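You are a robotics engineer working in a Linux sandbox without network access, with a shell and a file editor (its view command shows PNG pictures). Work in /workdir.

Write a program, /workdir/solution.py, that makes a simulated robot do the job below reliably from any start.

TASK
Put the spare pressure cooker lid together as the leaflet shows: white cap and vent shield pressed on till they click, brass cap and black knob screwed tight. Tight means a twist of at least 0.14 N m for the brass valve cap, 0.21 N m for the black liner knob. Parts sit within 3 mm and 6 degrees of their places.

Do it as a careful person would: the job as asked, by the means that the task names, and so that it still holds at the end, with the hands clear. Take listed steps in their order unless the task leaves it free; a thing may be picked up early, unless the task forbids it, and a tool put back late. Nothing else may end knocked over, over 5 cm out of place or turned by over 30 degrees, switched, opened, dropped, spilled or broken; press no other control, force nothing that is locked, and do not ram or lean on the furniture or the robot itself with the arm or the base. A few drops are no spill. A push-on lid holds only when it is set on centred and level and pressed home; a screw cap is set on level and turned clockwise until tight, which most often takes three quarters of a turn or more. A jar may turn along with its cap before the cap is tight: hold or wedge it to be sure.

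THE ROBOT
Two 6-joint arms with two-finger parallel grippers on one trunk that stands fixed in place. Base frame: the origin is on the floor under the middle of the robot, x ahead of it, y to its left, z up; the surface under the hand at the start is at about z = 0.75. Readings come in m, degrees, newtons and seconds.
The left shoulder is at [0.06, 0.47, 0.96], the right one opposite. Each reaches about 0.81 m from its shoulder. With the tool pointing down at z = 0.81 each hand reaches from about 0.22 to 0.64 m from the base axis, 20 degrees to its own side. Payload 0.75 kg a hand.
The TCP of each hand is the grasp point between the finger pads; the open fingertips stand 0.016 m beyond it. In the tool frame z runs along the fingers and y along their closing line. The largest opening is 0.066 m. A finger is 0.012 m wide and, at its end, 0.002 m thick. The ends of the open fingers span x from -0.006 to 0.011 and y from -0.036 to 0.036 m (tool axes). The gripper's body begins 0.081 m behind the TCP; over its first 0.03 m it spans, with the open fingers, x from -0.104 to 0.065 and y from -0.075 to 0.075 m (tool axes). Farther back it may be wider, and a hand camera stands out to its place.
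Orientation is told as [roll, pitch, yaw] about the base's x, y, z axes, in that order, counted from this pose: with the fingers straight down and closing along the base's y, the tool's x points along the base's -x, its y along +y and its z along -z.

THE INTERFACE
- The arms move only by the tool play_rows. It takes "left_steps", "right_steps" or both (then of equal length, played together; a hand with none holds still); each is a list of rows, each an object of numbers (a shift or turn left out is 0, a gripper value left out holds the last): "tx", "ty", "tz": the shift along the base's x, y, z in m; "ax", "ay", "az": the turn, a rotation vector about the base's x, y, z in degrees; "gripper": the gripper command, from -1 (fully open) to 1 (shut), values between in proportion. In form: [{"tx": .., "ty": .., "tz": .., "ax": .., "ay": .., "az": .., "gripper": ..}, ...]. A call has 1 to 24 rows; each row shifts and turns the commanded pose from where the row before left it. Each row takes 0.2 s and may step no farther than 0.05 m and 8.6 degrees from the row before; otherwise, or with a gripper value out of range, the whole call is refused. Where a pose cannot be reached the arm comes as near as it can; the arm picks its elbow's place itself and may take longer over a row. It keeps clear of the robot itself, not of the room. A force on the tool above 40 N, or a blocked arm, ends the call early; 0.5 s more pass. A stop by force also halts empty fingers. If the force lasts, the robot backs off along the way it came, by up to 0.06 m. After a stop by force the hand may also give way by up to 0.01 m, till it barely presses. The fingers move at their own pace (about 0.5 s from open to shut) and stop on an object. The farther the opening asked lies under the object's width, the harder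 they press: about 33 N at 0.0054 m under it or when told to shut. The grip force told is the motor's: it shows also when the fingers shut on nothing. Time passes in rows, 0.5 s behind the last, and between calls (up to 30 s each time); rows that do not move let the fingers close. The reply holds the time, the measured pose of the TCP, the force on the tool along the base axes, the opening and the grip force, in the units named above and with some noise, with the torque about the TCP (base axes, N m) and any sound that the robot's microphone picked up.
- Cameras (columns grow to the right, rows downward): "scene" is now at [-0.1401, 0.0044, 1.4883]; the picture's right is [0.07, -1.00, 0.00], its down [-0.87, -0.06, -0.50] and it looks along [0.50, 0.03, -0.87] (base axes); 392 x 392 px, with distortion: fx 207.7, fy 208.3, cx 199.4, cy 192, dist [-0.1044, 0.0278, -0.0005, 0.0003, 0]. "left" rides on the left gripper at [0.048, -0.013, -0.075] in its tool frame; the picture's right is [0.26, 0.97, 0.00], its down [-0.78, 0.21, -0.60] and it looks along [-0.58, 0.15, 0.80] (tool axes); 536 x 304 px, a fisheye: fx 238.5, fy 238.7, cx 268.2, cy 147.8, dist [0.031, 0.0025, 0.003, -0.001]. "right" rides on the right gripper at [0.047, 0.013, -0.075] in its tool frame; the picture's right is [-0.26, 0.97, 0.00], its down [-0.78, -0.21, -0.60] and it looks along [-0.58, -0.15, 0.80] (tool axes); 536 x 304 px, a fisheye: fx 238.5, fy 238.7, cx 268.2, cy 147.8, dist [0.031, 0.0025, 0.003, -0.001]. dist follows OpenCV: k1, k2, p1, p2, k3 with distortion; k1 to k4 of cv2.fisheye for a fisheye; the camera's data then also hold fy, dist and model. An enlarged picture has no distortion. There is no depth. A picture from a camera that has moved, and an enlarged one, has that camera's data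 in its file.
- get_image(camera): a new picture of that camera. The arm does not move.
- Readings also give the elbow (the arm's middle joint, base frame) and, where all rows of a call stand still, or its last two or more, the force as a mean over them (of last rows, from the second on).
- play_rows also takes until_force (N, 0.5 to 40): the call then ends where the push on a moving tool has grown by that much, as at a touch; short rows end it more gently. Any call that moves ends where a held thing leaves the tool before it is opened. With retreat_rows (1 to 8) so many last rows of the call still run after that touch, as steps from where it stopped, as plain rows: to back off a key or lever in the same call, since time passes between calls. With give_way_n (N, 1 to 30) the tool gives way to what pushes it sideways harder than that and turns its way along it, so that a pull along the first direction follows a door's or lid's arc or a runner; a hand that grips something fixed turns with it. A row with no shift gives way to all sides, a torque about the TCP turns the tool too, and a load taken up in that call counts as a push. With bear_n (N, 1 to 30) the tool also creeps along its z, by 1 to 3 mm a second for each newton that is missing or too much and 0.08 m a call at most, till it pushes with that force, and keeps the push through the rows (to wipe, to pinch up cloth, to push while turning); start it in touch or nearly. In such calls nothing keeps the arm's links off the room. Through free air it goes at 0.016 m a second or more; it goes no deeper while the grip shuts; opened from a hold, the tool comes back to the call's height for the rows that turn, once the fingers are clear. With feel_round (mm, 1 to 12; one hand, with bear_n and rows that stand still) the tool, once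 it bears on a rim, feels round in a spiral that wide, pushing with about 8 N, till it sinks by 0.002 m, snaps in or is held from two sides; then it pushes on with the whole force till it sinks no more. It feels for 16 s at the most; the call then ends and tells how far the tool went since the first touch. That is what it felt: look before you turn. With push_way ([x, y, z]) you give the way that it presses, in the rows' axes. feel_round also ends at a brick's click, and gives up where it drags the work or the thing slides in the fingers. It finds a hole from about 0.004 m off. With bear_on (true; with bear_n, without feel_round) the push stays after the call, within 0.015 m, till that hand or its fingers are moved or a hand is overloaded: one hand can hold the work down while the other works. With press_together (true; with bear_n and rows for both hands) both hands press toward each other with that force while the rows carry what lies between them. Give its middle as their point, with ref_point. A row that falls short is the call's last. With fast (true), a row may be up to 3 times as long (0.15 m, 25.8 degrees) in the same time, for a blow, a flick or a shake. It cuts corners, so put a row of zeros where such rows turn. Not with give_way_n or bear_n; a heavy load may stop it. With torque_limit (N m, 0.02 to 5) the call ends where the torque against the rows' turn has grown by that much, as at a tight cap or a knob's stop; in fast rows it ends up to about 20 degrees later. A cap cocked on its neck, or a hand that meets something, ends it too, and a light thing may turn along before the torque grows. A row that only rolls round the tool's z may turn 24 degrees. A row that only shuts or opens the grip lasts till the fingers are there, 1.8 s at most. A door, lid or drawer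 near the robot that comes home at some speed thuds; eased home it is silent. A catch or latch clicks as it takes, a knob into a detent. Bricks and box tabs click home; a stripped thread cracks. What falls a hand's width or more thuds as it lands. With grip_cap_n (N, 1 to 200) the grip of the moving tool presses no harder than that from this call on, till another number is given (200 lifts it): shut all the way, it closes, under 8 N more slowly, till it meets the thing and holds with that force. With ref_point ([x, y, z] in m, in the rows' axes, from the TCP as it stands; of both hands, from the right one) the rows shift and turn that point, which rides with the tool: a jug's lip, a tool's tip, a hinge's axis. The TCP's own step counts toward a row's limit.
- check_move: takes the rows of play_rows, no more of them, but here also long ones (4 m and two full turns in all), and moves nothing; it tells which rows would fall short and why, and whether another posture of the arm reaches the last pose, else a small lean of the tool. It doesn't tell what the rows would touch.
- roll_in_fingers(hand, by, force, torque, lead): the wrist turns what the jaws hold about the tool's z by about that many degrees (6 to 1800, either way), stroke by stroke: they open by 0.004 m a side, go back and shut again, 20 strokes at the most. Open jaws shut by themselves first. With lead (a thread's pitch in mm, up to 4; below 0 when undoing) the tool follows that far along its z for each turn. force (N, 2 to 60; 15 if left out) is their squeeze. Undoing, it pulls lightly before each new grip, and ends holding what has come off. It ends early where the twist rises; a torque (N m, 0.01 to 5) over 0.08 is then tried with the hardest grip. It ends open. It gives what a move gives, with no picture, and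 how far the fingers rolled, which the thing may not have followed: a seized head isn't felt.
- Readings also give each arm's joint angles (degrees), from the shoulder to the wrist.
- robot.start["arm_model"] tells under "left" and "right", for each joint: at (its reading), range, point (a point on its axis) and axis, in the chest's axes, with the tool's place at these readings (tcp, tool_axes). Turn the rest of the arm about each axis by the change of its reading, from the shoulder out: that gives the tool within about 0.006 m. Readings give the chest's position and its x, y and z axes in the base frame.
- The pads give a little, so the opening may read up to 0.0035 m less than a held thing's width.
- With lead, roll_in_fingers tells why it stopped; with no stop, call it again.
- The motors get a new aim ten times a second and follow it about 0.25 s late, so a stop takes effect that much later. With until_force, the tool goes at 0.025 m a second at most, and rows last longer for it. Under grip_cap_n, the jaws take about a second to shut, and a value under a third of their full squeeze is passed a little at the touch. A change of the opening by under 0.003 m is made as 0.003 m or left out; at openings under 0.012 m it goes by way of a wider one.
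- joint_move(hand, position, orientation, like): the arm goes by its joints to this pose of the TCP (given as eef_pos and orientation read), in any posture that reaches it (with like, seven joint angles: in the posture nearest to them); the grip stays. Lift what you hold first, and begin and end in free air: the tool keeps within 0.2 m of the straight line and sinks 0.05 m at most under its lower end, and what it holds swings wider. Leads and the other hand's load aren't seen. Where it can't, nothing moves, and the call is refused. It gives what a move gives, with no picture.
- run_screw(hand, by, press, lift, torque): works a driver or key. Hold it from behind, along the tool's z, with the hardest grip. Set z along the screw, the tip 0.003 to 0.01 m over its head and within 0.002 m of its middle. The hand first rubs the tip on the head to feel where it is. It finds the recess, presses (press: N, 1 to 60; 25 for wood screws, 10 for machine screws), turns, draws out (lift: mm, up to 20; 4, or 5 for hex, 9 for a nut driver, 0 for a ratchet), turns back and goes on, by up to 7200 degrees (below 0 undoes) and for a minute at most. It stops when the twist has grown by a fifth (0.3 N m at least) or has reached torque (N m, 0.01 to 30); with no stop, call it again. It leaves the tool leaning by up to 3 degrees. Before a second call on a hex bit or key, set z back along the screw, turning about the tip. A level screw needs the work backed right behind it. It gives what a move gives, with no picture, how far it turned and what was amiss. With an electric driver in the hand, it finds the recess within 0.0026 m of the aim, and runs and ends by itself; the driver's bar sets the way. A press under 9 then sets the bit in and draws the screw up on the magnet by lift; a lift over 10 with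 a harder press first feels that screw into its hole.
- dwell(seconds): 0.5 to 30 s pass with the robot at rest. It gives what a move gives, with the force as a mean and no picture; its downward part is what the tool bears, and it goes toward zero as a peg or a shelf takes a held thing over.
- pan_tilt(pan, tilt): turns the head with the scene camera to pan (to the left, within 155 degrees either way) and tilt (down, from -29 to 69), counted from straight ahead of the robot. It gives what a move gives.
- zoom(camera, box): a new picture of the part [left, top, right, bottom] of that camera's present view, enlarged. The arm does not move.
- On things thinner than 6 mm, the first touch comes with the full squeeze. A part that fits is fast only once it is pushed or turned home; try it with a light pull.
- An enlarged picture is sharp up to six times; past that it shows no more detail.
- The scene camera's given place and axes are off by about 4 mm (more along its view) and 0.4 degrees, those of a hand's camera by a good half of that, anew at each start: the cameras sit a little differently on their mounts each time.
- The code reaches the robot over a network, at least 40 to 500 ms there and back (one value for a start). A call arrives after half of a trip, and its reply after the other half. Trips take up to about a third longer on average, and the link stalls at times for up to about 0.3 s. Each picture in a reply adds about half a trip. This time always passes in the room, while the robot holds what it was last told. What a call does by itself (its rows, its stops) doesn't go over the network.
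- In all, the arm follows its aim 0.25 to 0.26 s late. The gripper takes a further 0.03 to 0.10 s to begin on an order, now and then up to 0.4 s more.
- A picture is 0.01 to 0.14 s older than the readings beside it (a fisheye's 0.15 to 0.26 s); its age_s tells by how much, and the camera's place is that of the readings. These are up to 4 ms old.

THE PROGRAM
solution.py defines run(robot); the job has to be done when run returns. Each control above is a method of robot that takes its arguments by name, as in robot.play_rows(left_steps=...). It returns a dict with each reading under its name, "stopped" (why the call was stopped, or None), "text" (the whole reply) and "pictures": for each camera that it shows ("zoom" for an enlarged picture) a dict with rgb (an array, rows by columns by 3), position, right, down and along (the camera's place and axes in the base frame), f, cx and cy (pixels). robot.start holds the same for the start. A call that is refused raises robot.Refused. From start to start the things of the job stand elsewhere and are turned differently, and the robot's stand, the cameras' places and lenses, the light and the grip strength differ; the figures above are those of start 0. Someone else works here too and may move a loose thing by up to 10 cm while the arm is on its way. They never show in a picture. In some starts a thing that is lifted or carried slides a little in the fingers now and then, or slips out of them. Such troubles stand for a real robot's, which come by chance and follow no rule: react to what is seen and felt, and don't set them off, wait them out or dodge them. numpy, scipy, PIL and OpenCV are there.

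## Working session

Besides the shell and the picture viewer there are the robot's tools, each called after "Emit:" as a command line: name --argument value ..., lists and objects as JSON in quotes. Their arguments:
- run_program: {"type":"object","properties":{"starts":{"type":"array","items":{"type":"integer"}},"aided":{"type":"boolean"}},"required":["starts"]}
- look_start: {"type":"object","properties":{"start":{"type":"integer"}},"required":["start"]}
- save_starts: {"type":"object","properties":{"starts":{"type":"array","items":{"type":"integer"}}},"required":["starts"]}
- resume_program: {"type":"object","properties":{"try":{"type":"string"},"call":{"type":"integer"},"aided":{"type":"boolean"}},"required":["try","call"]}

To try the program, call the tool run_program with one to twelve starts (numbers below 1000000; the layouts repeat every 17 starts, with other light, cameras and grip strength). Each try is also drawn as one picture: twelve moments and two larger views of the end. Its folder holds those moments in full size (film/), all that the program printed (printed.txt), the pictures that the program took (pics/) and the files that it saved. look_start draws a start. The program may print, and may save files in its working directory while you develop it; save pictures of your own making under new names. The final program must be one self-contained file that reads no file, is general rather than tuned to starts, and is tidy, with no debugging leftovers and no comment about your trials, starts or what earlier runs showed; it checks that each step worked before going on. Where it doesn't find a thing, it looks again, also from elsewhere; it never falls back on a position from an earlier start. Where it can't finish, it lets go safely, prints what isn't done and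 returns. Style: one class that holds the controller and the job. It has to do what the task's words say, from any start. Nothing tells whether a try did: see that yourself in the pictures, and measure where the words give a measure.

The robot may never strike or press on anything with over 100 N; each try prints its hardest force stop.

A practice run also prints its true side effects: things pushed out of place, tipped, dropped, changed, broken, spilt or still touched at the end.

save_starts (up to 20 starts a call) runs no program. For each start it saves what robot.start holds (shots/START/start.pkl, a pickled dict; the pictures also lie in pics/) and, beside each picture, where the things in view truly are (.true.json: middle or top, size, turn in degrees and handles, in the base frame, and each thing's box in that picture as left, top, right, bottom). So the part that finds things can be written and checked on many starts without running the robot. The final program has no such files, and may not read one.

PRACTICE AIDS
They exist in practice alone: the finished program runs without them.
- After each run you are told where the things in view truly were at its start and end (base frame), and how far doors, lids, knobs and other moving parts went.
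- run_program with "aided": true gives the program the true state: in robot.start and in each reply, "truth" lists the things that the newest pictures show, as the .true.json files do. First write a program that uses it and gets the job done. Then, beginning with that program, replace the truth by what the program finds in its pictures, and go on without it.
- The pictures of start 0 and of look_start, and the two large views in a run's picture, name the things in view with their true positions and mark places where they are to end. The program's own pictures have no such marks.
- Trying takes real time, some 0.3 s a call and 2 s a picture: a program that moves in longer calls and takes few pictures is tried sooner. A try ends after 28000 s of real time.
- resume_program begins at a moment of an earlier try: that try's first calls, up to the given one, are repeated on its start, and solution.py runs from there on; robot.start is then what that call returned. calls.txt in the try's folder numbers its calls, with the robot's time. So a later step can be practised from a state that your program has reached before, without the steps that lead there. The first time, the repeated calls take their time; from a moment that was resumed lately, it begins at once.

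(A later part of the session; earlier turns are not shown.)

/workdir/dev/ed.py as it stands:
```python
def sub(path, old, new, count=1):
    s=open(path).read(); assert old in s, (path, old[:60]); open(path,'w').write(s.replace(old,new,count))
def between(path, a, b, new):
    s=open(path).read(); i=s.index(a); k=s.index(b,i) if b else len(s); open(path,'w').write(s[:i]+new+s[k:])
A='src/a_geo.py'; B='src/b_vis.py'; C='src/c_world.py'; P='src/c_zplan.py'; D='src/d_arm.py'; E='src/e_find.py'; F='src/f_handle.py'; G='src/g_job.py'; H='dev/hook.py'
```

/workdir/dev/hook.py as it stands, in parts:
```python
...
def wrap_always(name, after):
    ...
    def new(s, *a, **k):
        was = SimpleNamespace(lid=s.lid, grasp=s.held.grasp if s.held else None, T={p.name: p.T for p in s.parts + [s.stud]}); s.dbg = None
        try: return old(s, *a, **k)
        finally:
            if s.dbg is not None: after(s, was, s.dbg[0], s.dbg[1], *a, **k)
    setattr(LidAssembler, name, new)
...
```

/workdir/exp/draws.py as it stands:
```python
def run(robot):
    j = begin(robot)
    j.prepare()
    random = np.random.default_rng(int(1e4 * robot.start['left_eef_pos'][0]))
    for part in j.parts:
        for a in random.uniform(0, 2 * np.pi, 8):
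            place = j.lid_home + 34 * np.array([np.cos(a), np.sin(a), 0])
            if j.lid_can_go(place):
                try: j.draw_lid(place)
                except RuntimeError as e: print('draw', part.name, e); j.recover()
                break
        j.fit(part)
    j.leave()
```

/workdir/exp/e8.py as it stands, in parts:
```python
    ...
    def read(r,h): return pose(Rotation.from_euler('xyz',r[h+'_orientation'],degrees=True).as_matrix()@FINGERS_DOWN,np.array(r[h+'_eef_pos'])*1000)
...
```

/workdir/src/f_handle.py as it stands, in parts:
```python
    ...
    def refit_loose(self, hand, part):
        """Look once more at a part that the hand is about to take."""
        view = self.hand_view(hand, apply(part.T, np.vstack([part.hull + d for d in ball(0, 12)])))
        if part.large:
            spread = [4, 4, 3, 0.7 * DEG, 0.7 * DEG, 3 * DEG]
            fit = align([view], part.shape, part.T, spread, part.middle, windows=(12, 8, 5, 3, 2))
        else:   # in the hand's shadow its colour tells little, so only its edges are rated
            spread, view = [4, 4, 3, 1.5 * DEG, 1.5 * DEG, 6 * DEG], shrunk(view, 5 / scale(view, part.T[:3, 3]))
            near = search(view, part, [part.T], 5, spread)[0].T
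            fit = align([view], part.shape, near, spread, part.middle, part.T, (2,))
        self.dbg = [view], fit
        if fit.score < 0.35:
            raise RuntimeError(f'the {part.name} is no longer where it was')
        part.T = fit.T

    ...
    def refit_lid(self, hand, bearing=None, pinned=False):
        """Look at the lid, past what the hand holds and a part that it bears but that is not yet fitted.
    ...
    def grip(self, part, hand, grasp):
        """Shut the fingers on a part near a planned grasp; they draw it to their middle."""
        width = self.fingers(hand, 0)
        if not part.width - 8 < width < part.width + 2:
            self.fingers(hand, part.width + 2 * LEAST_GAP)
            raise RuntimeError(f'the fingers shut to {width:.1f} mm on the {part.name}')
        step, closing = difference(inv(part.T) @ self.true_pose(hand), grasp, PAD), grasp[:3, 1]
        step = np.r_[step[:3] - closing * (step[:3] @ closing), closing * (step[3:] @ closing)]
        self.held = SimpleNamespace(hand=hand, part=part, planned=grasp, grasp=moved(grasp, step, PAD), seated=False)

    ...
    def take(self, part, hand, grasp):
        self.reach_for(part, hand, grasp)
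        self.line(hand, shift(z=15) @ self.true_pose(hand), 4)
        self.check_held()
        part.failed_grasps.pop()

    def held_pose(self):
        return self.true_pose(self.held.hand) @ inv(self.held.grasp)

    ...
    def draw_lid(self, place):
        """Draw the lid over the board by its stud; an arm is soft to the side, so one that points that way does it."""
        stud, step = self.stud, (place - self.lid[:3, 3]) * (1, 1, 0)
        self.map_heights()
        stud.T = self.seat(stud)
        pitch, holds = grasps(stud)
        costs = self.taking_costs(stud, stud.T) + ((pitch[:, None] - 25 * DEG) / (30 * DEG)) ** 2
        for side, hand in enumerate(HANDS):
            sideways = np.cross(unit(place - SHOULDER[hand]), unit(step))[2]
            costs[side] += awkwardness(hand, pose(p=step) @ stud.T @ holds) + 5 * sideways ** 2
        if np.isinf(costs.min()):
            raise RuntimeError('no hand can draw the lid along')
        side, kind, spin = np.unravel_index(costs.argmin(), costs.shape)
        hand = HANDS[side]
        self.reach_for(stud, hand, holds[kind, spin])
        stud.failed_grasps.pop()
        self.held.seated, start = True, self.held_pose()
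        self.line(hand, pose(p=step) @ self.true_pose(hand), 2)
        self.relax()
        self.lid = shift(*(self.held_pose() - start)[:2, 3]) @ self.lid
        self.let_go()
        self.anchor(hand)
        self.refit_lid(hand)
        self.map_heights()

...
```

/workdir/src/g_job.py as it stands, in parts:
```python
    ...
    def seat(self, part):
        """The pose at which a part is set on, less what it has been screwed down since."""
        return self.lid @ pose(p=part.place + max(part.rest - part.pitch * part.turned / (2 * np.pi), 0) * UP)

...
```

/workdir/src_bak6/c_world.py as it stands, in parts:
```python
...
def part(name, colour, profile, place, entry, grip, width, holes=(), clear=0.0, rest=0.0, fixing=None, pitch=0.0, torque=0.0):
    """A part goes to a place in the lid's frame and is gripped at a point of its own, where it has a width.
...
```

View /workdir/tmp/m.jpg

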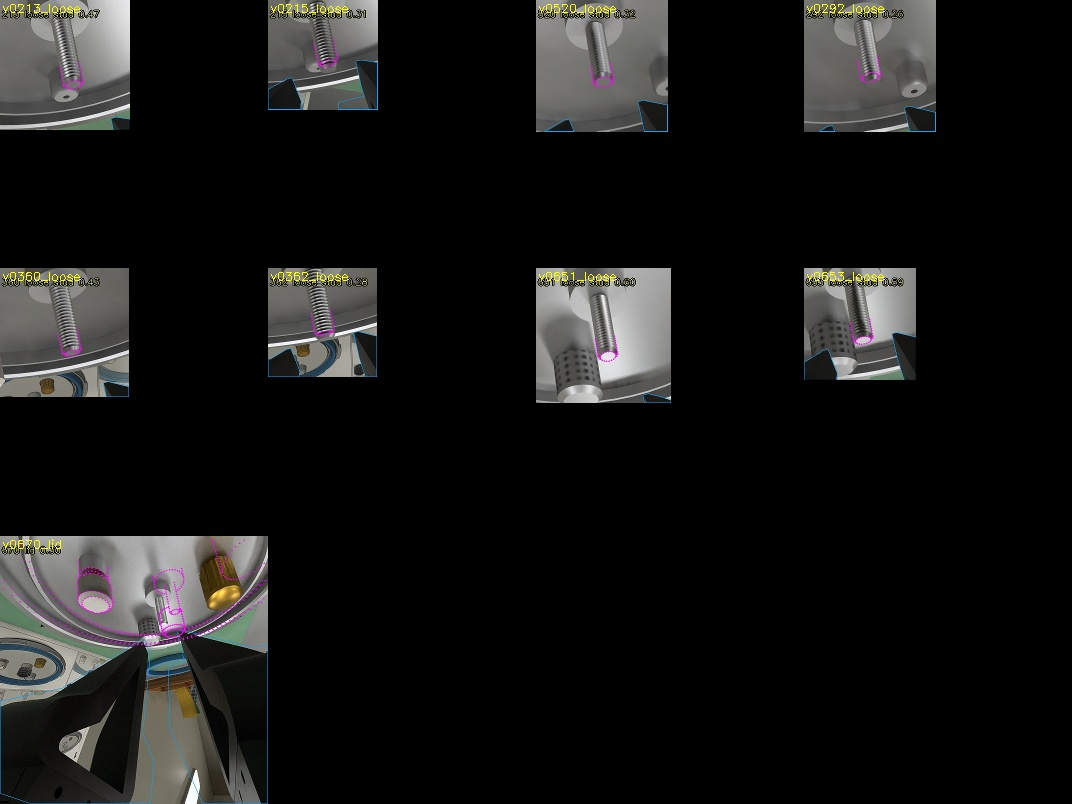

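```bash
cd /workdir && python3 - <<'EOF'
exec(open('dev/ed.py').read())
sub(F, '''        """Look once more at a part that the hand is about to take."""
''', '''        """Look once more at a part that the hand is about to take."""
        if part is self.stud:
            self.refit_lid(hand)
            part.T = self.seat(part)
            return
''')
sub(F, "if not part.width - 8 < width < part.width + 2:", "if not max(part.width - 8, 3) < width < part.width + 2:")
sub(F, '''        self.held.seated, start = True, self.held_pose()
''', '''        self.held.seated = self.lid_lost = True
        start = self.held_pose()
''')
sub(H, "if s.dbg is not None: after(s, was", "if s.dbg is not None and not (name == 'refit_loose' and a[1] is s.stud): after(s, was")
EOF
grep -n "width=" src/c_world.py | cut -c1-150; ./build.sh dev/hook.py exp/draws.py
```

```text
85:                     rest=rest, grip=np.array(grip, float), width=width, keyed=bool(holes), large=profile[1][0] > 50,
96:                 place=FLOAT_SEAT + 3.3 * UP, entry=10.7, grip=(0, 0, 18.5), width=12.4),
100:                 place=FLOAT_SEAT + 19.5 * UP, entry=8, grip=(0, 0, 7.8), width=20.5, rest=1.5, fixing='press'),
103:                 place=VALVE_SEAT + 2 * UP, entry=12, grip=(0, 0, 21.5), width=10),
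107:                 place=VALVE_SEAT + 6 * UP, entry=8, grip=(0, 0, 17), width=27, clear=22, rest=4.5,
112:                 place=VENT_PIPE + 2.5 * UP, entry=13.5, grip=(0, 0, 14), width=26, rest=1.5, fixing='press'),
116:                 place=(0, 0, 2), entry=11, grip=(0, 99, 15), width=10.3, rest=3),
119:                 place=(0, 0, 10), entry=27, grip=(0, 0, 11.5), width=26.2,
124:                 place=(0, 0, 28), entry=9.6, grip=(0, 0, 10.5), width=32, rest=7,
131:                    place=(0, 0, 28), entry=0, grip=(0, 0, 6.5), width=7.9)
```

Emit:
run_program --starts '[183,184,185,186]' --aided true

```text
start 183: the program ran to its end; ended at 2373 s after 1147 calls; force stops 0; side effects: none; picture: runs/052_start183/film.png
truly, at the start (base frame, m): red float middle [0.402, 0.014, 0.774], turned -37.0 degrees; safety valve plunger middle [0.355, -0.053, 0.763], turned 103.0 degrees; blue sealing ring middle [0.618, 0.403, 0.772], turned 67.0 degrees; aluminum liner plate middle [0.592, -0.196, 0.771], turned -12.0 degrees; white float cap middle [0.363, 0.289, 0.757], turned 166.0 degrees; brass valve cap middle [0.411, -0.209, 0.776], turned 144.0 degrees; vent shield middle [0.435, -0.284, 0.774], turned -22.0 degrees; black liner knob middle [0.355, -0.104, 0.76], turned 43.0 degrees; spare cooker lid middle [0.538, 0.03, 0.797], turned -90.0 degrees; green prep board middle [0.563, 0.03, 0.762], turned -90.0 degrees
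truly, at the end (base frame, m): red float middle [0.556, -0.005, 0.811], turned -3.0 degrees; safety valve plunger middle [0.467, 0.027, 0.811], turned 89.0 degrees; blue sealing ring middle [0.519, 0.035, 0.808], turned 5.0 degrees; aluminum liner plate middle [0.519, 0.036, 0.815], turned -79.0 degrees; white float cap middle [0.556, -0.005, 0.823], turned -164.0 degrees; brass valve cap middle [0.467, 0.027, 0.816], turned 81.0 degrees; vent shield middle [0.543, 0.084, 0.811], turned 89.0 degrees; black liner knob middle [0.518, 0.036, 0.834], turned 96.0 degrees; tray divider middle [0.373, 0.791, 0.788], turned -90.0 degrees; tray divider middle [0.338, 0.791, 0.788], turned -90.0 degrees
draw plunger the fingers shut to 0.0 mm on the stud
draw brass cap the fingers shut to 0.0 mm on the stud
sealing ring: the fingers shut to 0.0 mm on the stud

start 184: the program ran to its end; ended at 3718 s after 1583 calls; force stops 0; side effects: none; picture: runs/052_start184/film.png
truly, at the start (base frame, m): red float middle [0.498, 0.072, 0.774], turned -84.0 degrees; safety valve plunger middle [0.369, -0.183, 0.763], turned 125.0 degrees; blue sealing ring middle [0.542, 0.258, 0.772], turned -107.0 degrees; aluminum liner plate middle [0.538, -0.342, 0.771], turned 171.0 degrees; white float cap middle [0.359, -0.14, 0.757], turned 75.0 degrees; brass valve cap middle [0.455, -0.528, 0.763], turned 9.0 degrees; vent shield middle [0.341, -0.236, 0.762], turned 59.0 degrees; black liner knob middle [0.36, -0.401, 0.76], turned -87.0 degrees; spare cooker lid middle [0.538, -0.07, 0.797], turned -90.0 degrees; green prep board middle [0.563, -0.07, 0.762], turned -90.0 degrees
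truly, at the end (base frame, m): red float middle [0.57, -0.13, 0.811], turned 124.0 degrees; safety valve plunger middle [0.482, -0.102, 0.811], turned -157.0 degrees; blue sealing ring middle [0.531, -0.092, 0.808], turned 161.0 degrees; aluminum liner plate middle [0.531, -0.091, 0.815], turned -78.0 degrees; white float cap middle [0.57, -0.13, 0.823], turned -89.0 degrees; brass valve cap middle [0.481, -0.102, 0.816], turned 96.0 degrees; vent shield middle [0.555, -0.042, 0.811], turned -13.0 degrees; black liner knob middle [0.532, -0.091, 0.834], turned 167.0 degrees; tray divider middle [0.373, 0.691, 0.788], turned -90.0 degrees; tray divider middle [0.338, 0.691, 0.788], turned -90.0 degrees; linen tray middle [0.583, 0.691, 0.775], turned -90.0 degrees
white cap: the white cap is not to be found
white cap: the white cap is not to be found
white cap: the white cap is not to be found

start 185: the program ran to its end; ended at 2097 s after 1081 calls; force stops 0; side effects: none; picture: runs/052_start185/film.png
truly, at the start (base frame, m): red float middle [0.374, -0.076, 0.762], turned 112.0 degrees; safety valve plunger middle [0.352, 0.006, 0.763], turned -178.0 degrees; blue sealing ring middle [0.608, 0.349, 0.772], turned -175.0 degrees; aluminum liner plate middle [0.576, -0.344, 0.771], turned 36.0 degrees; white float cap middle [0.453, 0.289, 0.769], turned 69.0 degrees; brass valve cap middle [0.361, -0.264, 0.763], turned -84.0 degrees; vent shield middle [0.427, -0.191, 0.774], turned -31.0 degrees; black liner knob middle [0.354, -0.187, 0.76], turned 62.0 degrees; spare cooker lid middle [0.538, 0.03, 0.797], turned -90.0 degrees; green prep board middle [0.563, 0.03, 0.762], turned -90.0 degrees
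truly, at the end (base frame, m): red float middle [0.566, 0.0, 0.811], turned 166.0 degrees; safety valve plunger middle [0.486, 0.049, 0.811], turned 144.0 degrees; blue sealing ring middle [0.537, 0.048, 0.808], turned 131.0 degrees; aluminum liner plate middle [0.538, 0.047, 0.815], turned -91.0 degrees; white float cap middle [0.566, 0.0, 0.823], turned -22.0 degrees; brass valve cap middle [0.485, 0.049, 0.816], turned 158.0 degrees; vent shield middle [0.571, 0.089, 0.811], turned 40.0 degrees; black liner knob middle [0.537, 0.047, 0.834], turned 120.0 degrees; tray divider middle [0.373, 0.791, 0.788], turned -90.0 degrees; tray divider middle [0.338, 0.791, 0.788], turned -90.0 degrees
draw white cap the fingers shut to 0.0 mm on the stud
draw plunger the fingers shut to 0.0 mm on the stud
draw brass cap the fingers shut to 0.0 mm on the stud
sealing ring: the fingers shut to 0.0 mm on the stud
draw liner plate the fingers shut to 0.0 mm on the stud
draw black knob the fingers shut to 0.0 mm on the stud

start 186: the program ran to its end; ended at 1895 s after 935 calls; force stops 1, the hardest at 40 N; side effects: none; picture: runs/052_start186/film.png
truly, at the start (base frame, m): red float middle [0.36, -0.053, 0.762], turned 103.0 degrees; safety valve plunger middle [0.386, -0.269, 0.763], turned 148.0 degrees; blue sealing ring middle [0.599, 0.295, 0.772], turned 93.0 degrees; aluminum liner plate middle [0.683, -0.389, 0.771], turned -173.0 degrees; white float cap middle [0.381, -0.017, 0.757], turned 171.0 degrees; brass valve cap middle [0.455, -0.372, 0.776], turned 113.0 degrees; vent shield middle [0.366, -0.317, 0.763], turned 86.0 degrees; black liner knob middle [0.435, -0.501, 0.767], turned 106.0 degrees; spare cooker lid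 middle [0.538, -0.07, 0.797], turned -90.0 degrees; green prep board middle [0.563, -0.07, 0.762], turned -90.0 degrees
truly, at the end (base frame, m): red float middle [0.543, -0.119, 0.811], turned 133.0 degrees; safety valve plunger middle [0.47, -0.061, 0.811], turned -116.0 degrees; blue sealing ring middle [0.521, -0.069, 0.808], turned 32.0 degrees; aluminum liner plate middle [0.521, -0.068, 0.815], turned -98.0 degrees; white float cap middle [0.543, -0.119, 0.823], turned -165.0 degrees; brass valve cap middle [0.469, -0.061, 0.816], turned -158.0 degrees; vent shield middle [0.559, -0.03, 0.811], turned -82.0 degrees; black liner knob middle [0.521, -0.069, 0.834], turned -144.0 degrees; tray divider middle [0.373, 0.691, 0.788], turned -90.0 degrees; tray divider middle [0.338, 0.691, 0.788], turned -90.0 degrees; linen tray middle [0.583, 0.691, 0.775], turned -90.0 degrees
draw red float the fingers shut to 0.0 mm on the stud
```

```bash
cd /workdir; grep -c "fingers 0.0 -> 0\.[0-9] " runs/05[012]_start*/log.txt; grep -c "fingers 0.0 -> [67]\.[0-9] " runs/05[012]_start*/log.txt; grep -B7 "fingers 0.0 -> 0\.[0-9] " runs/052_start185/log.txt | cut -c1-170 | sed 's/  */ /g' | head -60; grep -B6 -A6 "STOPPED.*[fF]orce" runs/052_start186/log.txt | cut -c1-260| sed 's/  */ /g'
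```

```text
runs/050_start171/log.txt:0
runs/050_start179/log.txt:0
runs/050_start180/log.txt:0
runs/051_start181/log.txt:0
runs/051_start182/log.txt:0
runs/051_start183/log.txt:1
runs/051_start184/log.txt:0
runs/052_start183/log.txt:3
runs/052_start184/log.txt:0
runs/052_start185/log.txt:6
runs/052_start186/log.txt:1
runs/050_start171/log.txt:13
runs/050_start179/log.txt:9
runs/050_start180/log.txt:11
runs/051_start181/log.txt:11
runs/051_start182/log.txt:11
runs/051_start183/log.txt:11
runs/051_start184/log.txt:10
runs/052_start183/log.txt:11
runs/052_start184/log.txt:12
runs/052_start185/log.txt:5
runs/052_start186/log.txt:10
[192 381s] FITTED red float real 285
[192 381s] DRAW [539.2 30. 797. ] lean 0.3 az -29 yaw -1.0 -> [574.6 31.1 796. ]
[193 382s] fingers 23.9 -> 24.2 F 0.0
[199 398s] lidfit 0.60 [ 0.97 0.21 -0.3 -0.05 -0.53 0.12]
[201 401s] lidfit 0.61 [-0.12 -0.48 0.19 -0. 0. -0.04]
[202 403s] settle 1x 0.6 [-0.5 -0.3 -0.5 -0.2 0. 0. ] 
[206 409s] settle 3x 0.2 [ 0.1 -0.1 -0.2 -0. 0.1 0.1] 
[207 410s] fingers 0.0 -> 0.0 F 18.4
--
[254 486s] FITTED white cap real 368
[254 486s] DRAW [540.4 29.2 795.9] lean 0.2 az 180 yaw -1.1 -> [534.8 -9.9 796. ]
[255 487s] fingers 23.9 -> 24.0 F 0.0
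[261 502s] lidfit 0.63 [-1.71 0.77 1.16 -0.01 0.54 0.32]
[263 505s] lidfit 0.62 [ 0.19 0.02 -0.29 0.02 0. -0.02]
[265 509s] settle 2x 0.5 [ 0.3 -0.4 0.2 0.1 0. 0.2] 
[267 512s] settle 1x 0.8 [-0.2 -0.6 0.9 0.4 -0.1 0.3] 
[268 513s] fingers 0.0 -> 0.0 F 19.3
--
[323 601s] FITTED plunger real 479
[323 601s] DRAW [540.5 29.7 796.4] lean 0.1 az -146 yaw -0.9 -> [508.8 14.2 796. ]
[324 603s] fingers 23.9 -> 24.0 F 0.1
[330 619s] lidfit 0.62 [ 0.29 0.05 0.32 0.05 -0.01 -0.18]
[332 622s] lidfit 0.58 [0.42 0.3 0.3 0.08 0.07 0.03]
[334 626s] settle 2x 0.6 [-0.5 -0.1 0.5 -0.2 -0.1 0.1] 
[336 629s] settle 1x 0.8 [-0.4 0.6 0.4 -0. 0.2 0. ] 
[337 630s] fingers 0.0 -> 0.0 F 19.3
--
[634 1208s] DRAWN [574.9 29.8 796. ] [575.6 24.3 796. ] lean 0.2 az -13 yaw -0.5 (truth [573. 30. 797.] tilt 0 yaw -90.0 @634)
[634 1208s] DRAW [575.6 24.3 796. ] lean 0.2 az -13 yaw -0.5 -> [541.5 23.4 796. ]
[635 1210s] fingers 23.9 -> 23.8 F 0.0
[640 1223s] lidfit 0.62 [ 1.24 -2.79 0.43 -0.19 -0.22 -0.46]
[642 1226s] lidfit 0.61 [ 0.03 0.07 0.5 -0. -0.02 -0.04]
[643 1228s] settle 1x 1.2 [-0.4 -1.1 0.3 -0.3 0.2 0. ] 
[647 1235s] settle 3x 0.6 [-0.1 -0.6 -0.1 0.4 -0.4 0.5] 
[648 1236s] fingers 0.0 -> 0.0 F 19.5
--
[692 1307s] FITTED sealing ring real 1081
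[692 1307s] DRAW [577.7 23.1 796.1] lean 0.1 az 166 yaw -0.5 -> [569.6 42.6 796. ]
[693 1310s] fingers 23.9 -> 23.6 F 0.0
[696 1313s] lidfit 0.59 [-0.38 -0.54 0.41 -0.12 0.13 -0.15]
[698 1316s] lidfit 0.57 [-0.1 -0.11 0.01 0.02 -0.06 0.01]
[700 1320s] settle 2x 0.5 [-0.1 -0.2 0.8 -0.1 0.2 0.3] 
[701 1322s] settle 0x 0.3 [ 0.2 0.1 -0.2 -0. 0.1 -0.1] 
[702 1324s] fingers 0.0 -> 0.0 F 19.9
--
[805 1515s] FITTED liner plate real 1260
[805 1515s] DRAW [551.8 31.6 796.5] lean 0.4 az 56 yaw -4.3 -> [510.4 9.8 796. ]
[806 1516s] fingers 23.9 -> 23.6 F 0.1
[812 1531s] lidfit 0.57 [-0.33 1.78 0.42 0.43 -0.04 0.33]
[814 1534s] lidfit 0.54 [-0.06 0.11 0.12 -0.01 0.24 -0.03]
[814 1534s] settle 0x 1.3 [1.1 0.8 0. 0.1 0.1 0. ] 
[817 1540s] settle 2x 0.1 [ 0. -0. 0.1 0.3 0.2 0. ] 
[818 1541s] fingers 0.0 -> 0.0 F 20.0
[87 221s] DRAW [545.3 -66.8 796. ] lean 0.0 az 0 yaw 0.4 -> [537.7 -33.6 796. ]
[88 223s] fingers 23.9 -> 24.0 F 0.0
[91 229s] lidfit 0.75 [-0.31 -1.06 0.07 -0.09 0.18 0.11]
[93 232s] lidfit 0.75 [-0.21 0.09 0.51 -0.07 0.01 -0.04]
[94 234s] settle 1x 0.8 [-0.1 0.7 -0.6 -0.2 -0.1 0.5] 
[98 241s] settle 3x 0.7 [ 0.4 0. 1. 0.2 -0.2 0.3] 
[99 242s] STOPPED play_rows stopped in row 1 (left hand): the force on the tool passed its limit at 40 N (the readings are from after the stop); the commanded pose is now the measured one
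[99 242s] TEXT play_rows stops so far: 1, the hardest at 40 N | stopped in row 1 (left hand): the force on the tool passed its limit at 40 N (the readings are from after the stop); the commanded pose is now the measured one
[100 244s] TEXT joint_move stops so far: 1, the hardest at 40 N
[101 244s] TEXT play_rows stops so far: 1, the hardest at 40 N
[101 244s] fingers 0.0 -> 0.0 F 25.5
[102 246s] TEXT play_rows stops so far: 1, the hardest at 40 N
[102 246s] fingers 13.5 -> 14.0 F 0.0
```

```bash
cd /workdir && grep -n "white cap\|DRAW\|SWEEP\|SWEPT\|leads" runs/052_start184/log.txt | cut -c1-200 | sed 's/  */ /g' | awk 'NR<22 || NR%6==0' | head -50
```

```text
1:[22 19s] leads [('red float', [(0.74, array([502., 71., 774.]))]), ('white cap', [(0.73, array([ 363., -141., 758.])), (0.53, array([ 521., -163., 772.]))]), ('plunger', [(0.85, array([ 373., -18
13:[81 218s] inspect white cap True [ 355. -139.7 758. ] lean 179.5 (truth [ 359. -140. 757.] tilt 180 yaw 75.0 @81)
17:[94 258s] DRAW [532.1 -67.5 796. ] lean 0.0 az 0 yaw 0.0 -> [543.6 -99.5 796. ]
29:[112 298s] DRAWN [543.6 -99.5 796. ] [546.7 -91.7 795.8] lean 0.2 az 89 yaw 1.7 (truth [553. -94. 797.] tilt 0 yaw -88.0 @112)
30:[112 298s] DRAW [546.7 -91.7 795.8] lean 0.2 az 89 yaw 1.7 -> [532.1 -67.5 796. ]
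42:[127 325s] DRAWN [532.1 -67.5 796. ] [530. -70.4 796.7] lean 0.3 az 101 yaw 5.6 (truth [536. -72. 797.] tilt 0 yaw -84.0 @127)
86:[194 456s] DRAW [531.1 -69.2 798.2] lean 0.4 az -66 yaw 5.7 -> [498.3 -64. 796. ]
98:[210 485s] DRAWN [498.3 -64. 796. ] [509.2 -76.5 796.9] lean 0.4 az -133 yaw 4.8 (truth [515. -79. 797.] tilt 0 yaw -85.0 @210)
100:[212 491s] inspect white cap True [ 355. -139.7 758.1] lean 179.5 (truth [ 359. -140. 757.] tilt 180 yaw 75.0 @212)
101:[212 491s] PLAN white cap right stage pitch 140 q pick [ 63. 50. 78. -34. 78. -41.] put [ 39. 35. 120. 106. 38. -148.] [330. -97.5 760.2] lean 90.0 az 90 yaw 180.0
115:[236 550s] inspect white cap False (truth [331. -92. 760.] tilt 90 yaw 0.0 @236)
116:[247 559s] leads [('white cap', [(0.67, array([ 496., -173., 772.])), (0.67, array([ 331., -225., 760.]))])]
117:[249 571s] inspect white cap False (truth [331. -92. 760.] tilt 90 yaw 0.0 @249)
118:[254 587s] inspect white cap False (truth [331. -92. 760.] tilt 90 yaw 0.0 @254)
119:[259 603s] inspect white cap False (truth [331. -92. 760.] tilt 90 yaw 0.0 @259)
120:[270 612s] leads [('white cap', [(0.66, array([ 495., -173., 772.])), (0.65, array([ 331., -226., 760.]))])]
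121:[272 624s] inspect white cap False (truth [331. -92. 760.] tilt 90 yaw 0.0 @272)
122:[277 640s] inspect white cap False (truth [331. -92. 760.] tilt 90 yaw 0.0 @277)
123:[279 644s] inspect white cap False (truth [331. -92. 760.] tilt 90 yaw 0.0 @279)
124:[279 644s] SWEEP white cap
125:[282 652s] leads [('white cap', [(0.34, array([325., -90., 760.]))])]
128:[291 678s] inspect white cap False (truth [331. -92. 760.] tilt 90 yaw 0.0 @291)
134:[306 717s] inspect white cap False (truth [331. -92. 760.] tilt 90 yaw 0.0 @306)
140:[335 806s] inspect white cap False (truth [331. -92. 760.] tilt 90 yaw 0.0 @335)
146:[351 849s] inspect white cap False (truth [331. -92. 760.] tilt 90 yaw 0.0 @351)
152:[373 914s] leads [('white cap', [])]
158:[392 978s] leads [('white cap', [(0.53, array([ 533., -686., 760.])), (0.21, array([ 439., -529., 760.]))])]
165:[415 1024s] inspect white cap False (truth [331. -92. 760.] tilt 90 yaw 0.0 @415)
171:[442 1092s] inspect white cap False (truth [331. -92. 760.] tilt 90 yaw 0.0 @442)
177:[454 1120s] leads [('white cap', [(0.4, array([605., -98., 806.])), (0.15, array([ 528., -173., 803.]))])]
183:[473 1170s] leads [('white cap', [])]
189:[485 1201s] inspect white cap False (truth [331. -92. 760.] tilt 90 yaw 0.0 @485)
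195:[500 1242s] leads [('white cap', [(0.44, array([323., -90., 760.])), (0.36, array([ 323., -102., 758.]))])]
201:[521 1313s] leads [('white cap', [(0.13, array([372., 338., 772.]))])]
207:[539 1372s] leads [('white cap', [])]
214:[569 1444s] inspect white cap False (truth [331. -92. 760.] tilt 90 yaw 0.0 @569)
220:[597 1514s] leads [('white cap', [])]
226:[612 1552s] leads [('white cap', [(0.37, array([416., -50., 806.])), (0.31, array([579., -37., 806.]))])]
232:[629 1593s] leads [('white cap', [(0.43, array([482., 12., 806.])), (0.39, array([ 466., -164., 806.]))])]
238:[642 1628s] leads [('white cap', [(0.36, array([323., -91., 760.]))])]
244:[660 1685s] leads [('white cap', [])]
250:[682 1758s] leads [('white cap', [])]
257:[704 1797s] leads [('white cap', [(0.84, array([ 337., -228., 760.])), (0.67, array([ 495., -173., 772.]))])]
263:[731 1867s] inspect white cap False (truth [331. -92. 760.] tilt 90 yaw 0.0 @731)
269:[742 1894s] inspect white cap False (truth [331. -92. 760.] tilt 90 yaw 0.0 @742)
275:[764 1956s] leads [('white cap', [])]
281:[776 1985s] leads [('white cap', [(0.48, array([ 342., -244., 757.])), (0.23, array([327., -93., 757.]))])]
287:[793 2036s] leads [('white cap', [(0.43, array([323., -90., 760.])), (0.36, array([ 323., -102., 757.]))])]
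294:[812 2100s] PLAN white cap right last pitch 60 q pick [ 62. 57. 58. -14. 92. -26.] put [ 22. 42. 92. 93. 42. -125.] [ 542.8 -119.9 817.8] lean 0.4 az -133 yaw 72.3
374:[924 2310s] DRAWN [565. -76. 796.] [563.4 -70. 796.2] lean 0.3 az 94 yaw -0.9 (truth [570. -72. 797.] tilt 0 yaw -91.0 @924)
```

```bash
cd /workdir && ls runs/052_start184/v0[2-8]*_insp.jpg | wc -l; python3 mont.py tmp/m.jpg 4 0.5 runs/052_start184/v0236_insp.jpg runs/052_start184/v0259_insp.jpg runs/052_start184/v0279_insp.jpg runs/052_start184/v029[1]_insp.jpg runs/052_start184/v0306_insp.jpg runs/052_start184/v0335_insp.jpg runs/052_start184/v0351_insp.jpg runs/052_start184/v081[0-2]_insp.jpg; cat src/c_zplan.py; sed -n 1,82p src/c_world.py
```

```text
70


# Choosing grasps

SPINS = np.arange(48) * 7.5 * DEG
LEAST_GAP = 2.8


def freedom(q):
    """How far, at the least, postures are from a joint's limit, the stretched arm and the straight wrist."""
    low, high = np.array([-150, -60, 33, -140, 20, -160]) * DEG, np.array([150, 65, 140, 140, 118, 160]) * DEG
    return np.minimum(q - low, high - q).min(-1)


def awkwardness(hand, tools):
    """The cost of the postures for tool poses; infinite where the hand cannot be there and a little above."""
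    q = joints(hand, tools)
    room = np.minimum(freedom(q), freedom(joints(hand, shift(z=30) @ tools)))
    cost = 1.5 * np.clip(1 - room / (30 * DEG), 0, 1) ** 2 + 0.06 * (q[..., 3] ** 2 + q[..., 5] ** 2)
    return np.where(room > 1 * DEG, cost, np.inf)


def crampedness(maps, tools, opening):
    """The cost of tool poses for coming close to things; infinite where the gripper would touch."""
    tips, rest = fingertips(opening), behind_fingertips(opening)
    room = headroom(maps[9], tools, rest)
    cost = 0.5 * (headroom(maps[4], tools, tips) < 0.5) + np.clip(1 - room / 25, 0, 1)
    return np.where((headroom(maps[1], tools, tips) > 0.5) & (room > 3), cost, np.inf)


def holding_costs(maps, part, hand, tools):
    """The cost of tool poses at which a hand is to grip a part or let it go."""
    return awkwardness(hand, tools) + crampedness(maps, tools, part.width + 2 * LEAST_GAP)


def grasps(part):
    """The pitches of the kinds of grasp, and the tool's poses in the part's frame by kind and by spin."""
    pitch = (np.arange(-50, 51, 5) if part.large else np.arange(-140, 141, 5)) * DEG
    R = tool_axes(0, pitch)
    if part.grip[1]:
        R, pitch = np.vstack([R, tool_axes(np.pi, pitch)]), np.r_[pitch, pitch]
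    sin, cos = np.abs(np.sin(pitch)), np.abs(np.cos(pitch))
    # A thin part that lies flat is taken with the very tips, and one that stands on its head further from that end.
    short = np.maximum(4 * sin + 5 * cos + 1.4 - part.width / 2, 0) / np.maximum(sin, 0.6)
    short *= (sin > 0.6) & (not part.large)
    lower = max(part.grip[2] + 8 - part.height, 0) * (np.abs(pitch) > 100 * DEG)
    at = part.grip - lower[:, None] * UP - R @ PAD - short[:, None] * R[:, :, 2]
    return pitch, pose(turn(2, SPINS)) @ pose(R, at)[:, None]


def grasp_costs(maps, part, T):
    """The cost of each grasp of a part at a pose, by hand, kind and spin."""
    tools = T @ grasps(part)[1]
    costs = np.full((2,) + tools.shape[:2], np.inf)
    sloping = np.abs(tools[..., 2, 1])
    usable = (tools[..., 2, 2] < -0.45) & (sloping < 0.4)
    for cost, hand in zip(costs, HANDS):
        cost[usable] = awkwardness(hand, tools[usable]) + 20 * sloping[usable] ** 2
    usable = np.isfinite(costs).any(0)
    if usable.any():
        costs[:, usable] += crampedness(maps, tools[usable], part.width + 2 * LEAST_GAP)
    return costs


def widest_opening(maps, part, tool):
    for gap in (8, 6, 4):
        if headroom(maps[4], tool, fingertips(part.width + 2 * gap)) > 0:
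            return part.width + 2 * gap
    return part.width + 2 * LEAST_GAP


def backed_off(tool, distance):
    """The tool drawn back, midway between straight up and along its fingers."""
    return pose(p=unit(UP - tool[:3, 2]) * distance) @ tool


def squared_up(part, T):
    """The pose spun about the part's own axis till its x points down, and put exactly on the level it is near."""
    if not part.large and 10 * DEG < lean(T) < 170 * DEG:
        T = T @ pose(turn(2, np.arctan2(-T[2, 1], -T[2, 0])))
    gaps = apply(T, part.hull)[:, 2].min() - np.array([TABLE, BOARD_TOP, LID_FLOOR])
    gap = gaps[np.abs(gaps).argmin()]
    return shift(z=-gap * (abs(gap) < 5)) @ T


def spun(T, axis, angles):
    """A pose turned anticlockwise about the z axis of another."""
    return axis @ pose(turn(2, angles)) @ inv(axis) @ T


def near_poses(T):
    """A pose and some that are shifted and turned a little on the level, with a penalty for all but the first."""
    turned = spun(T, pose(p=T[:3, 3]), np.array([0, -8, 8]) * DEG)
    poses = np.vstack([T[None]] + [pose(p=at) @ turned for at in ball(0, 6)[1::3]])
    return poses, 2.0 * (np.arange(len(poses)) > 0)


# The gripper, in its tool frame; a finger's y is counted outward from its pad.

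FULL_OPENING = 65.9
PAD = np.array([2.8, 0.0, 12.0])
FINGER_TIP = np.array([[7.8, 0, 16], [7.8, 1.6, 16], [-2.2, 0, 16], [-2.2, 1.6, 16]])
FINGER_ROOT = np.array([[17.2, 4.3, -32], [17.2, 23.3, -32], [-18.3, 4.3, -32], [-18.3, 23.3, -32]])
FINGER_CARRIER = np.array([[x, y, z] for x in (-20, 27) for y in (-2, 30) for z in (-45, -60)], float)
GRIPPER_BODY = np.array([[x, y, z] for z, half in ((-81, 75), (-96, 75), (-111, 75), (-128, 45), (-145, 30))
                         for x in np.linspace(-104, 65, 13) for y in np.arange(-half, half + 1, 15)
                         if z == -81 or x in (-104, 65) or abs(y) == half])


def both_fingers(points, opening):
    return [(points + (0, opening / 2, 0)) * (1, side, 1) for side in (1, -1)]


def finger_edges(opening):
    """Points and tangents along the edges that outline the fingertips for the hand's camera."""
    share = np.linspace(0.12, 0.88, 14)[:, None]
    lines = [(FINGER_TIP[0], FINGER_TIP[2] - FINGER_TIP[0])]
    lines += [(FINGER_TIP[k], 0.3 * (FINGER_ROOT[k] - FINGER_TIP[k])) for k in (1, 2)]
    points, tangents = along_lines(lines, share)
    return np.vstack(both_fingers(points, opening)), np.vstack(both_fingers(tangents, 0))


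def finger_cloud(opening, shares):
    """Points on cuts through both fingers, at shares of the way from tip to root."""
    cuts = [FINGER_TIP + share * (FINGER_ROOT - FINGER_TIP) for share in shares]
    points = np.vstack([np.linspace(cut[k], cut[k + 2], 4) for cut in cuts for k in (0, 1)])
    return np.vstack(both_fingers(points, opening))


def fingertips(opening):
    return finger_cloud(opening, (0, 0.1, 0.2, 0.32, 0.45))


def behind_fingertips(opening):
    return np.vstack([finger_cloud(opening, (0.6, 0.8, 1)), *both_fingers(FINGER_CARRIER, opening), GRIPPER_BODY])


# The things of the job. The lid's frame lies in the middle of its floor, a part's in the middle of its underside.

TABLE, BOARD_TOP, LID_FLOOR, PLATE_TOP = 750.0, 762.0, 796.0, 809.0
BOARD_HALF = np.array([170.0, 420.0, 0.0])
BOARD_CORNERS = BOARD_HALF * [(1, 1, 0), (-1, 1, 0), (-1, -1, 0), (1, -1, 0)]
BOARD_SOCKETS = [body([(0, 0, 0), (9, 0, RIM | WALL), (9, 12, RIM), (mouth, 12, RIM), (0, 11, 0)], at)
                 for mouth, at in ((6.3, (-110, -165, 0)), (5.4, (-125, 150, 0)))]
VALVE_SEAT, FLOAT_SEAT, VENT_PIPE = np.array([[-52, 0, 0], [30, -46, 0], [32, 44, 0]], float)
LID_BULK = [body([(0, -34, 0), (72, -34, 0), (111, -2, 0), (111, 8, 0), (117, 8, 0), (117, 13, 0), (107.6, 13, 0),
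                  (107.6, 0, 0), (0, 0, 0)])]
LID_FITTINGS = [
    body([(0, 0, 0), (12, 0, WALL), (12, 10, RIM), (3.95, 10, WALL), (3.95, 36.3, BROW), (3.15, 37.1, RIM),
          (0, 37.1, 0)]),
    body([(5.25, 0, 0), (9, 0, WALL), (9, 14, RIM), (6.25, 14, RIM), (5.25, 13, 0)], VALVE_SEAT),
    body([(4.1, 0, 0), (9, 0, WALL), (9, 14, RIM), (5.1, 14, RIM), (4.1, 13, 0)], FLOAT_SEAT),
    body([(1.75, 0, 0), (8.5, 0, WALL), (8.5, 14, BROW), (7.05, 16, RIM), (1.75, 16, RIM)], VENT_PIPE)]
LID_WALLS = [body([(89.3, 0, 0), (92.25, 0, 0), (92.25, 8.5, RIM), (89.3, 8.5, RIM)]),
             body([(107.4, -5, 0), (112, -5, 0), (112, 13, RIM), (107.4, 13, RIM)])]


def new_thing(name, colour, shape, holes=(), **more):
    """A thing with the points of its hull and of its skin; T is where it was last seen."""
    hull, skin = surface(shape, None), surface(shape, 0.8)
    for r, at in holes:
        skin = skin[norm((skin - at)[:, :2], axis=1) > r - 0.1]
    return SimpleNamespace(name=name, colour=colour, shape=shape, hull=hull, skin=skin, T=None,
                           radius=hull[:, 0].max(), height=hull[:, 2].max(), middle=UP * hull[:, 2].max() / 2, **more)


LID = new_thing('lid', 'grey', LID_FITTINGS + LID_WALLS)
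LID_SKIN = surface(LID.shape + LID_BULK, 0.8)
LID_RIM = np.array([point for point in surface(LID_BULK, None) if point[2] > -5])


def new_part(name, colour, profile, place, entry, grip, width, holes=(), clear=0.0, rest=0.0,
             fixing=None, pitch=0.0, torque=0.0):
    """A part goes to a place in the lid's frame and is gripped at a point of its own, where it has a width.

    Over its place, it is clear of everything at the height clear, enters its seat at entry, and is set down at rest.
    """
```

View /workdir/tmp/m.jpg

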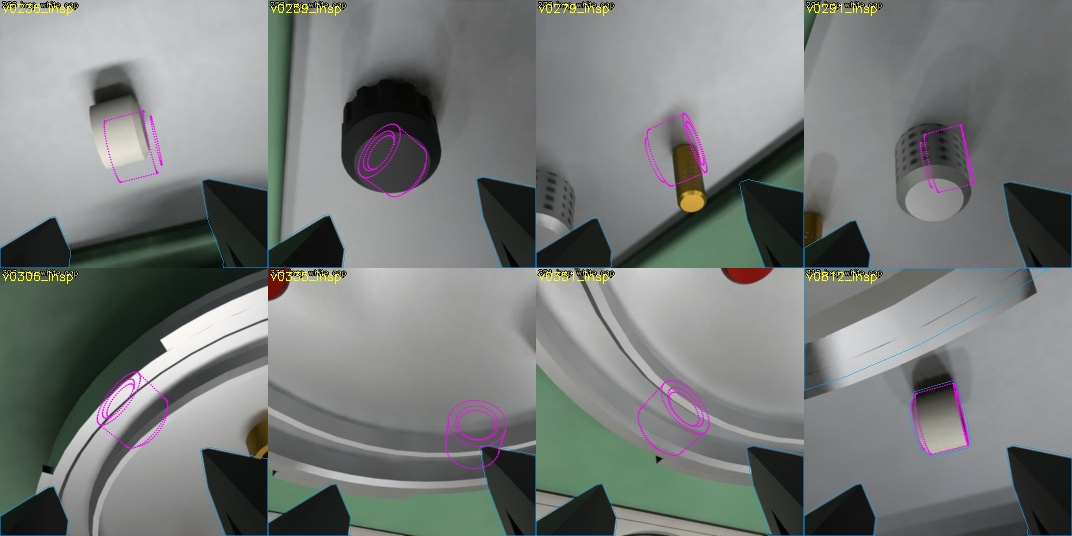

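```bash
cd /workdir && cat dev/off.py; sed -n '228,237p' runs/052_start184/calls.txt; ls runs/052_start184/state*; ls runs/052_start184/pics | grep zoom | grep png | sed -n '1,200p' | tr '\n' ' ' | cut -c1-1500; sed -n '/^def colours/,$p' src/b_vis.py
```

```text
import sys, json, pickle, glob, time
sys.path.append("/workdir"); from mont import mont
src=open('/workdir/solution.py').read()
exec(compile(src,'solution','exec'))
def load_state(run, n=None):
    fs=sorted(glob.glob(f'/workdir/runs/{run}/state*.pkl'), key=lambda f:int(f.split('state')[-1][:-4]))
    if n is not None: fs=[f for f in fs if int(f.split('state')[-1][:-4])<=n]
    j=LidAssembler.__new__(LidAssembler); st,nn,truth=pickle.load(open(fs[-1],'rb')); vars(j).update(st)
    for p, q in zip(j.parts, leaflet_parts()):
        vars(p).update({k: v for k, v in vars(q).items() if k not in vars(p) or k not in ('T', 'fitted', 'fastened', 'leads', 'failed_grasps', 'turned')})
    j.stud=lid_stud(); j.readings={'time_s':0}; j.lid_lost=False; j.bad_stages=[]; j.bare_heights=workstation(j.board); j.map_heights(); _S.truth=truth
    return j
def pic(run,n):
    zs=[int(l.split()[0]) for l in open(f'/workdir/runs/{run}/calls.txt') if l.split()[-1]=='zoom']
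    ps=sorted(int(f.split('/')[-1][:-9]) for f in glob.glob(f'/workdir/runs/{run}/pics/*_zoom.png'))
    n=ps[zs.index(n)-(len(zs)-len(ps))]
    d=json.load(open(f'/workdir/runs/{run}/pics/{n:03d}_zoom.json')); d['rgb']=cv2.imread(f'/workdir/runs/{run}/pics/{n:03d}_zoom.png')[:,:,::-1].copy(); return d
def tool_view(j,run,n,hand,opening):
    p=pic(run,n); arm=j.arms[hand]
    v=make_view(np.clip(p['rgb']*j.gains[hand],0,255).astype(np.uint8),p['f'],(p['cx'],p['cy']),camera_pose(p))
    v.q=joints(hand,v.T@inv(arm.given_mount)); v.tool=j.true_pose(hand,v.q); v.T=v.tool@arm.mount
    for piece in (np.vstack([FINGER_TIP, FINGER_ROOT]), np.vstack([FINGER_ROOT, FINGER_CARRIER])):
        for finger in both_fingers(piece, opening): hide(v, apply(v.tool, finger), 3)
    return v
228 529.2 s zoom
229 532.1 s play_rows
230 533.9 s play_rows
231 535.5 s play_rows
232 536.9 s play_rows
233 539.6 s play_rows
234 545.4 s play_rows
235 549.5 s play_rows
236 549.9 s zoom
237 556.0 s play_rows
runs/052_start184/state1092.pkl
runs/052_start184/state1158.pkl
runs/052_start184/state1237.pkl
runs/052_start184/state1317.pkl
runs/052_start184/state1579.pkl
runs/052_start184/state194.pkl
runs/052_start184/state852.pkl
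runs/052_start184/state905.pkl
runs/052_start184/state94.pkl
011_zoom.png 012_zoom.png 013_zoom.png 014_zoom.png 015_zoom.png 016_zoom.png 017_zoom.png 019_zoom.png 020_zoom.png 021_zoom.png 022_zoom.png 023_zoom.png 024_zoom.png 025_zoom.png 029_zoom.png 032_zoom.png 034_zoom.png 037_zoom.png 039_zoom.png 045_zoom.png 047_zoom.png 050_zoom.png 057_zoom.png 060_zoom.png 062_zoom.png 065_zoom.png 067_zoom.png 070_zoom.png 072_zoom.png 078_zoom.png 083_zoom.png 087_zoom.png 090_zoom.png 094_zoom.png 098_zoom.png 1007_zoom.png 1010_zoom.png 1013_zoom.png 1018_zoom.png 101_zoom.png 1020_zoom.png 1025_zoom.png 1029_zoom.png 1030_zoom.png 1032_zoom.png 1033_zoom.png 104_zoom.png 1055_zoom.png 1057_zoom.png 1069_zoom.png 1077_zoom.png 1085_zoom.png 1093_zoom.png 1101_zoom.png 1109_zoom.png 110_zoom.png 1117_zoom.png 1125_zoom.png 1135_zoom.png 1152_zoom.png 1160_zoom.png 1164_zoom.png 1166_zoom.png 116_zoom.png 1177_zoom.png 1180_zoom.png 1184_zoom.png 1186_zoom.png 1192_zoom.png 1196_zoom.png 1197_zoom.png 119_zoom.png 1200_zoom.png 1201_zoom.png 1227_zoom.png 1231_zoom.png 1233_zoom.png 1247_zoom.png 1251_zoom.png 1253_zoom.png 1264_zoom.png 1268_zoom.png 1272_zoom.png 1274_zoom.png 127_zoom.png 1280_zoom.png 1284_zoom.png 1285_zoom.png 1290_zoom.png 1291_zoom.png 1307_zoom.png 130_zoom.png 1314_zoom.png 1316_zoom.png 1325_zoom.png 1327_zoom.png 1330_zoom.png 1335_zoom.png 1337_zoom.png 1341_zoom.png 1345_zoom.png 1346_zoom.png 1353_zoom.png 1354_zoom.png 1367_zoom.png 1368_zoom.png 1388_zoom.png 1395_zoom.png 1397_zoom.png 1407_zoom.png 14
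```

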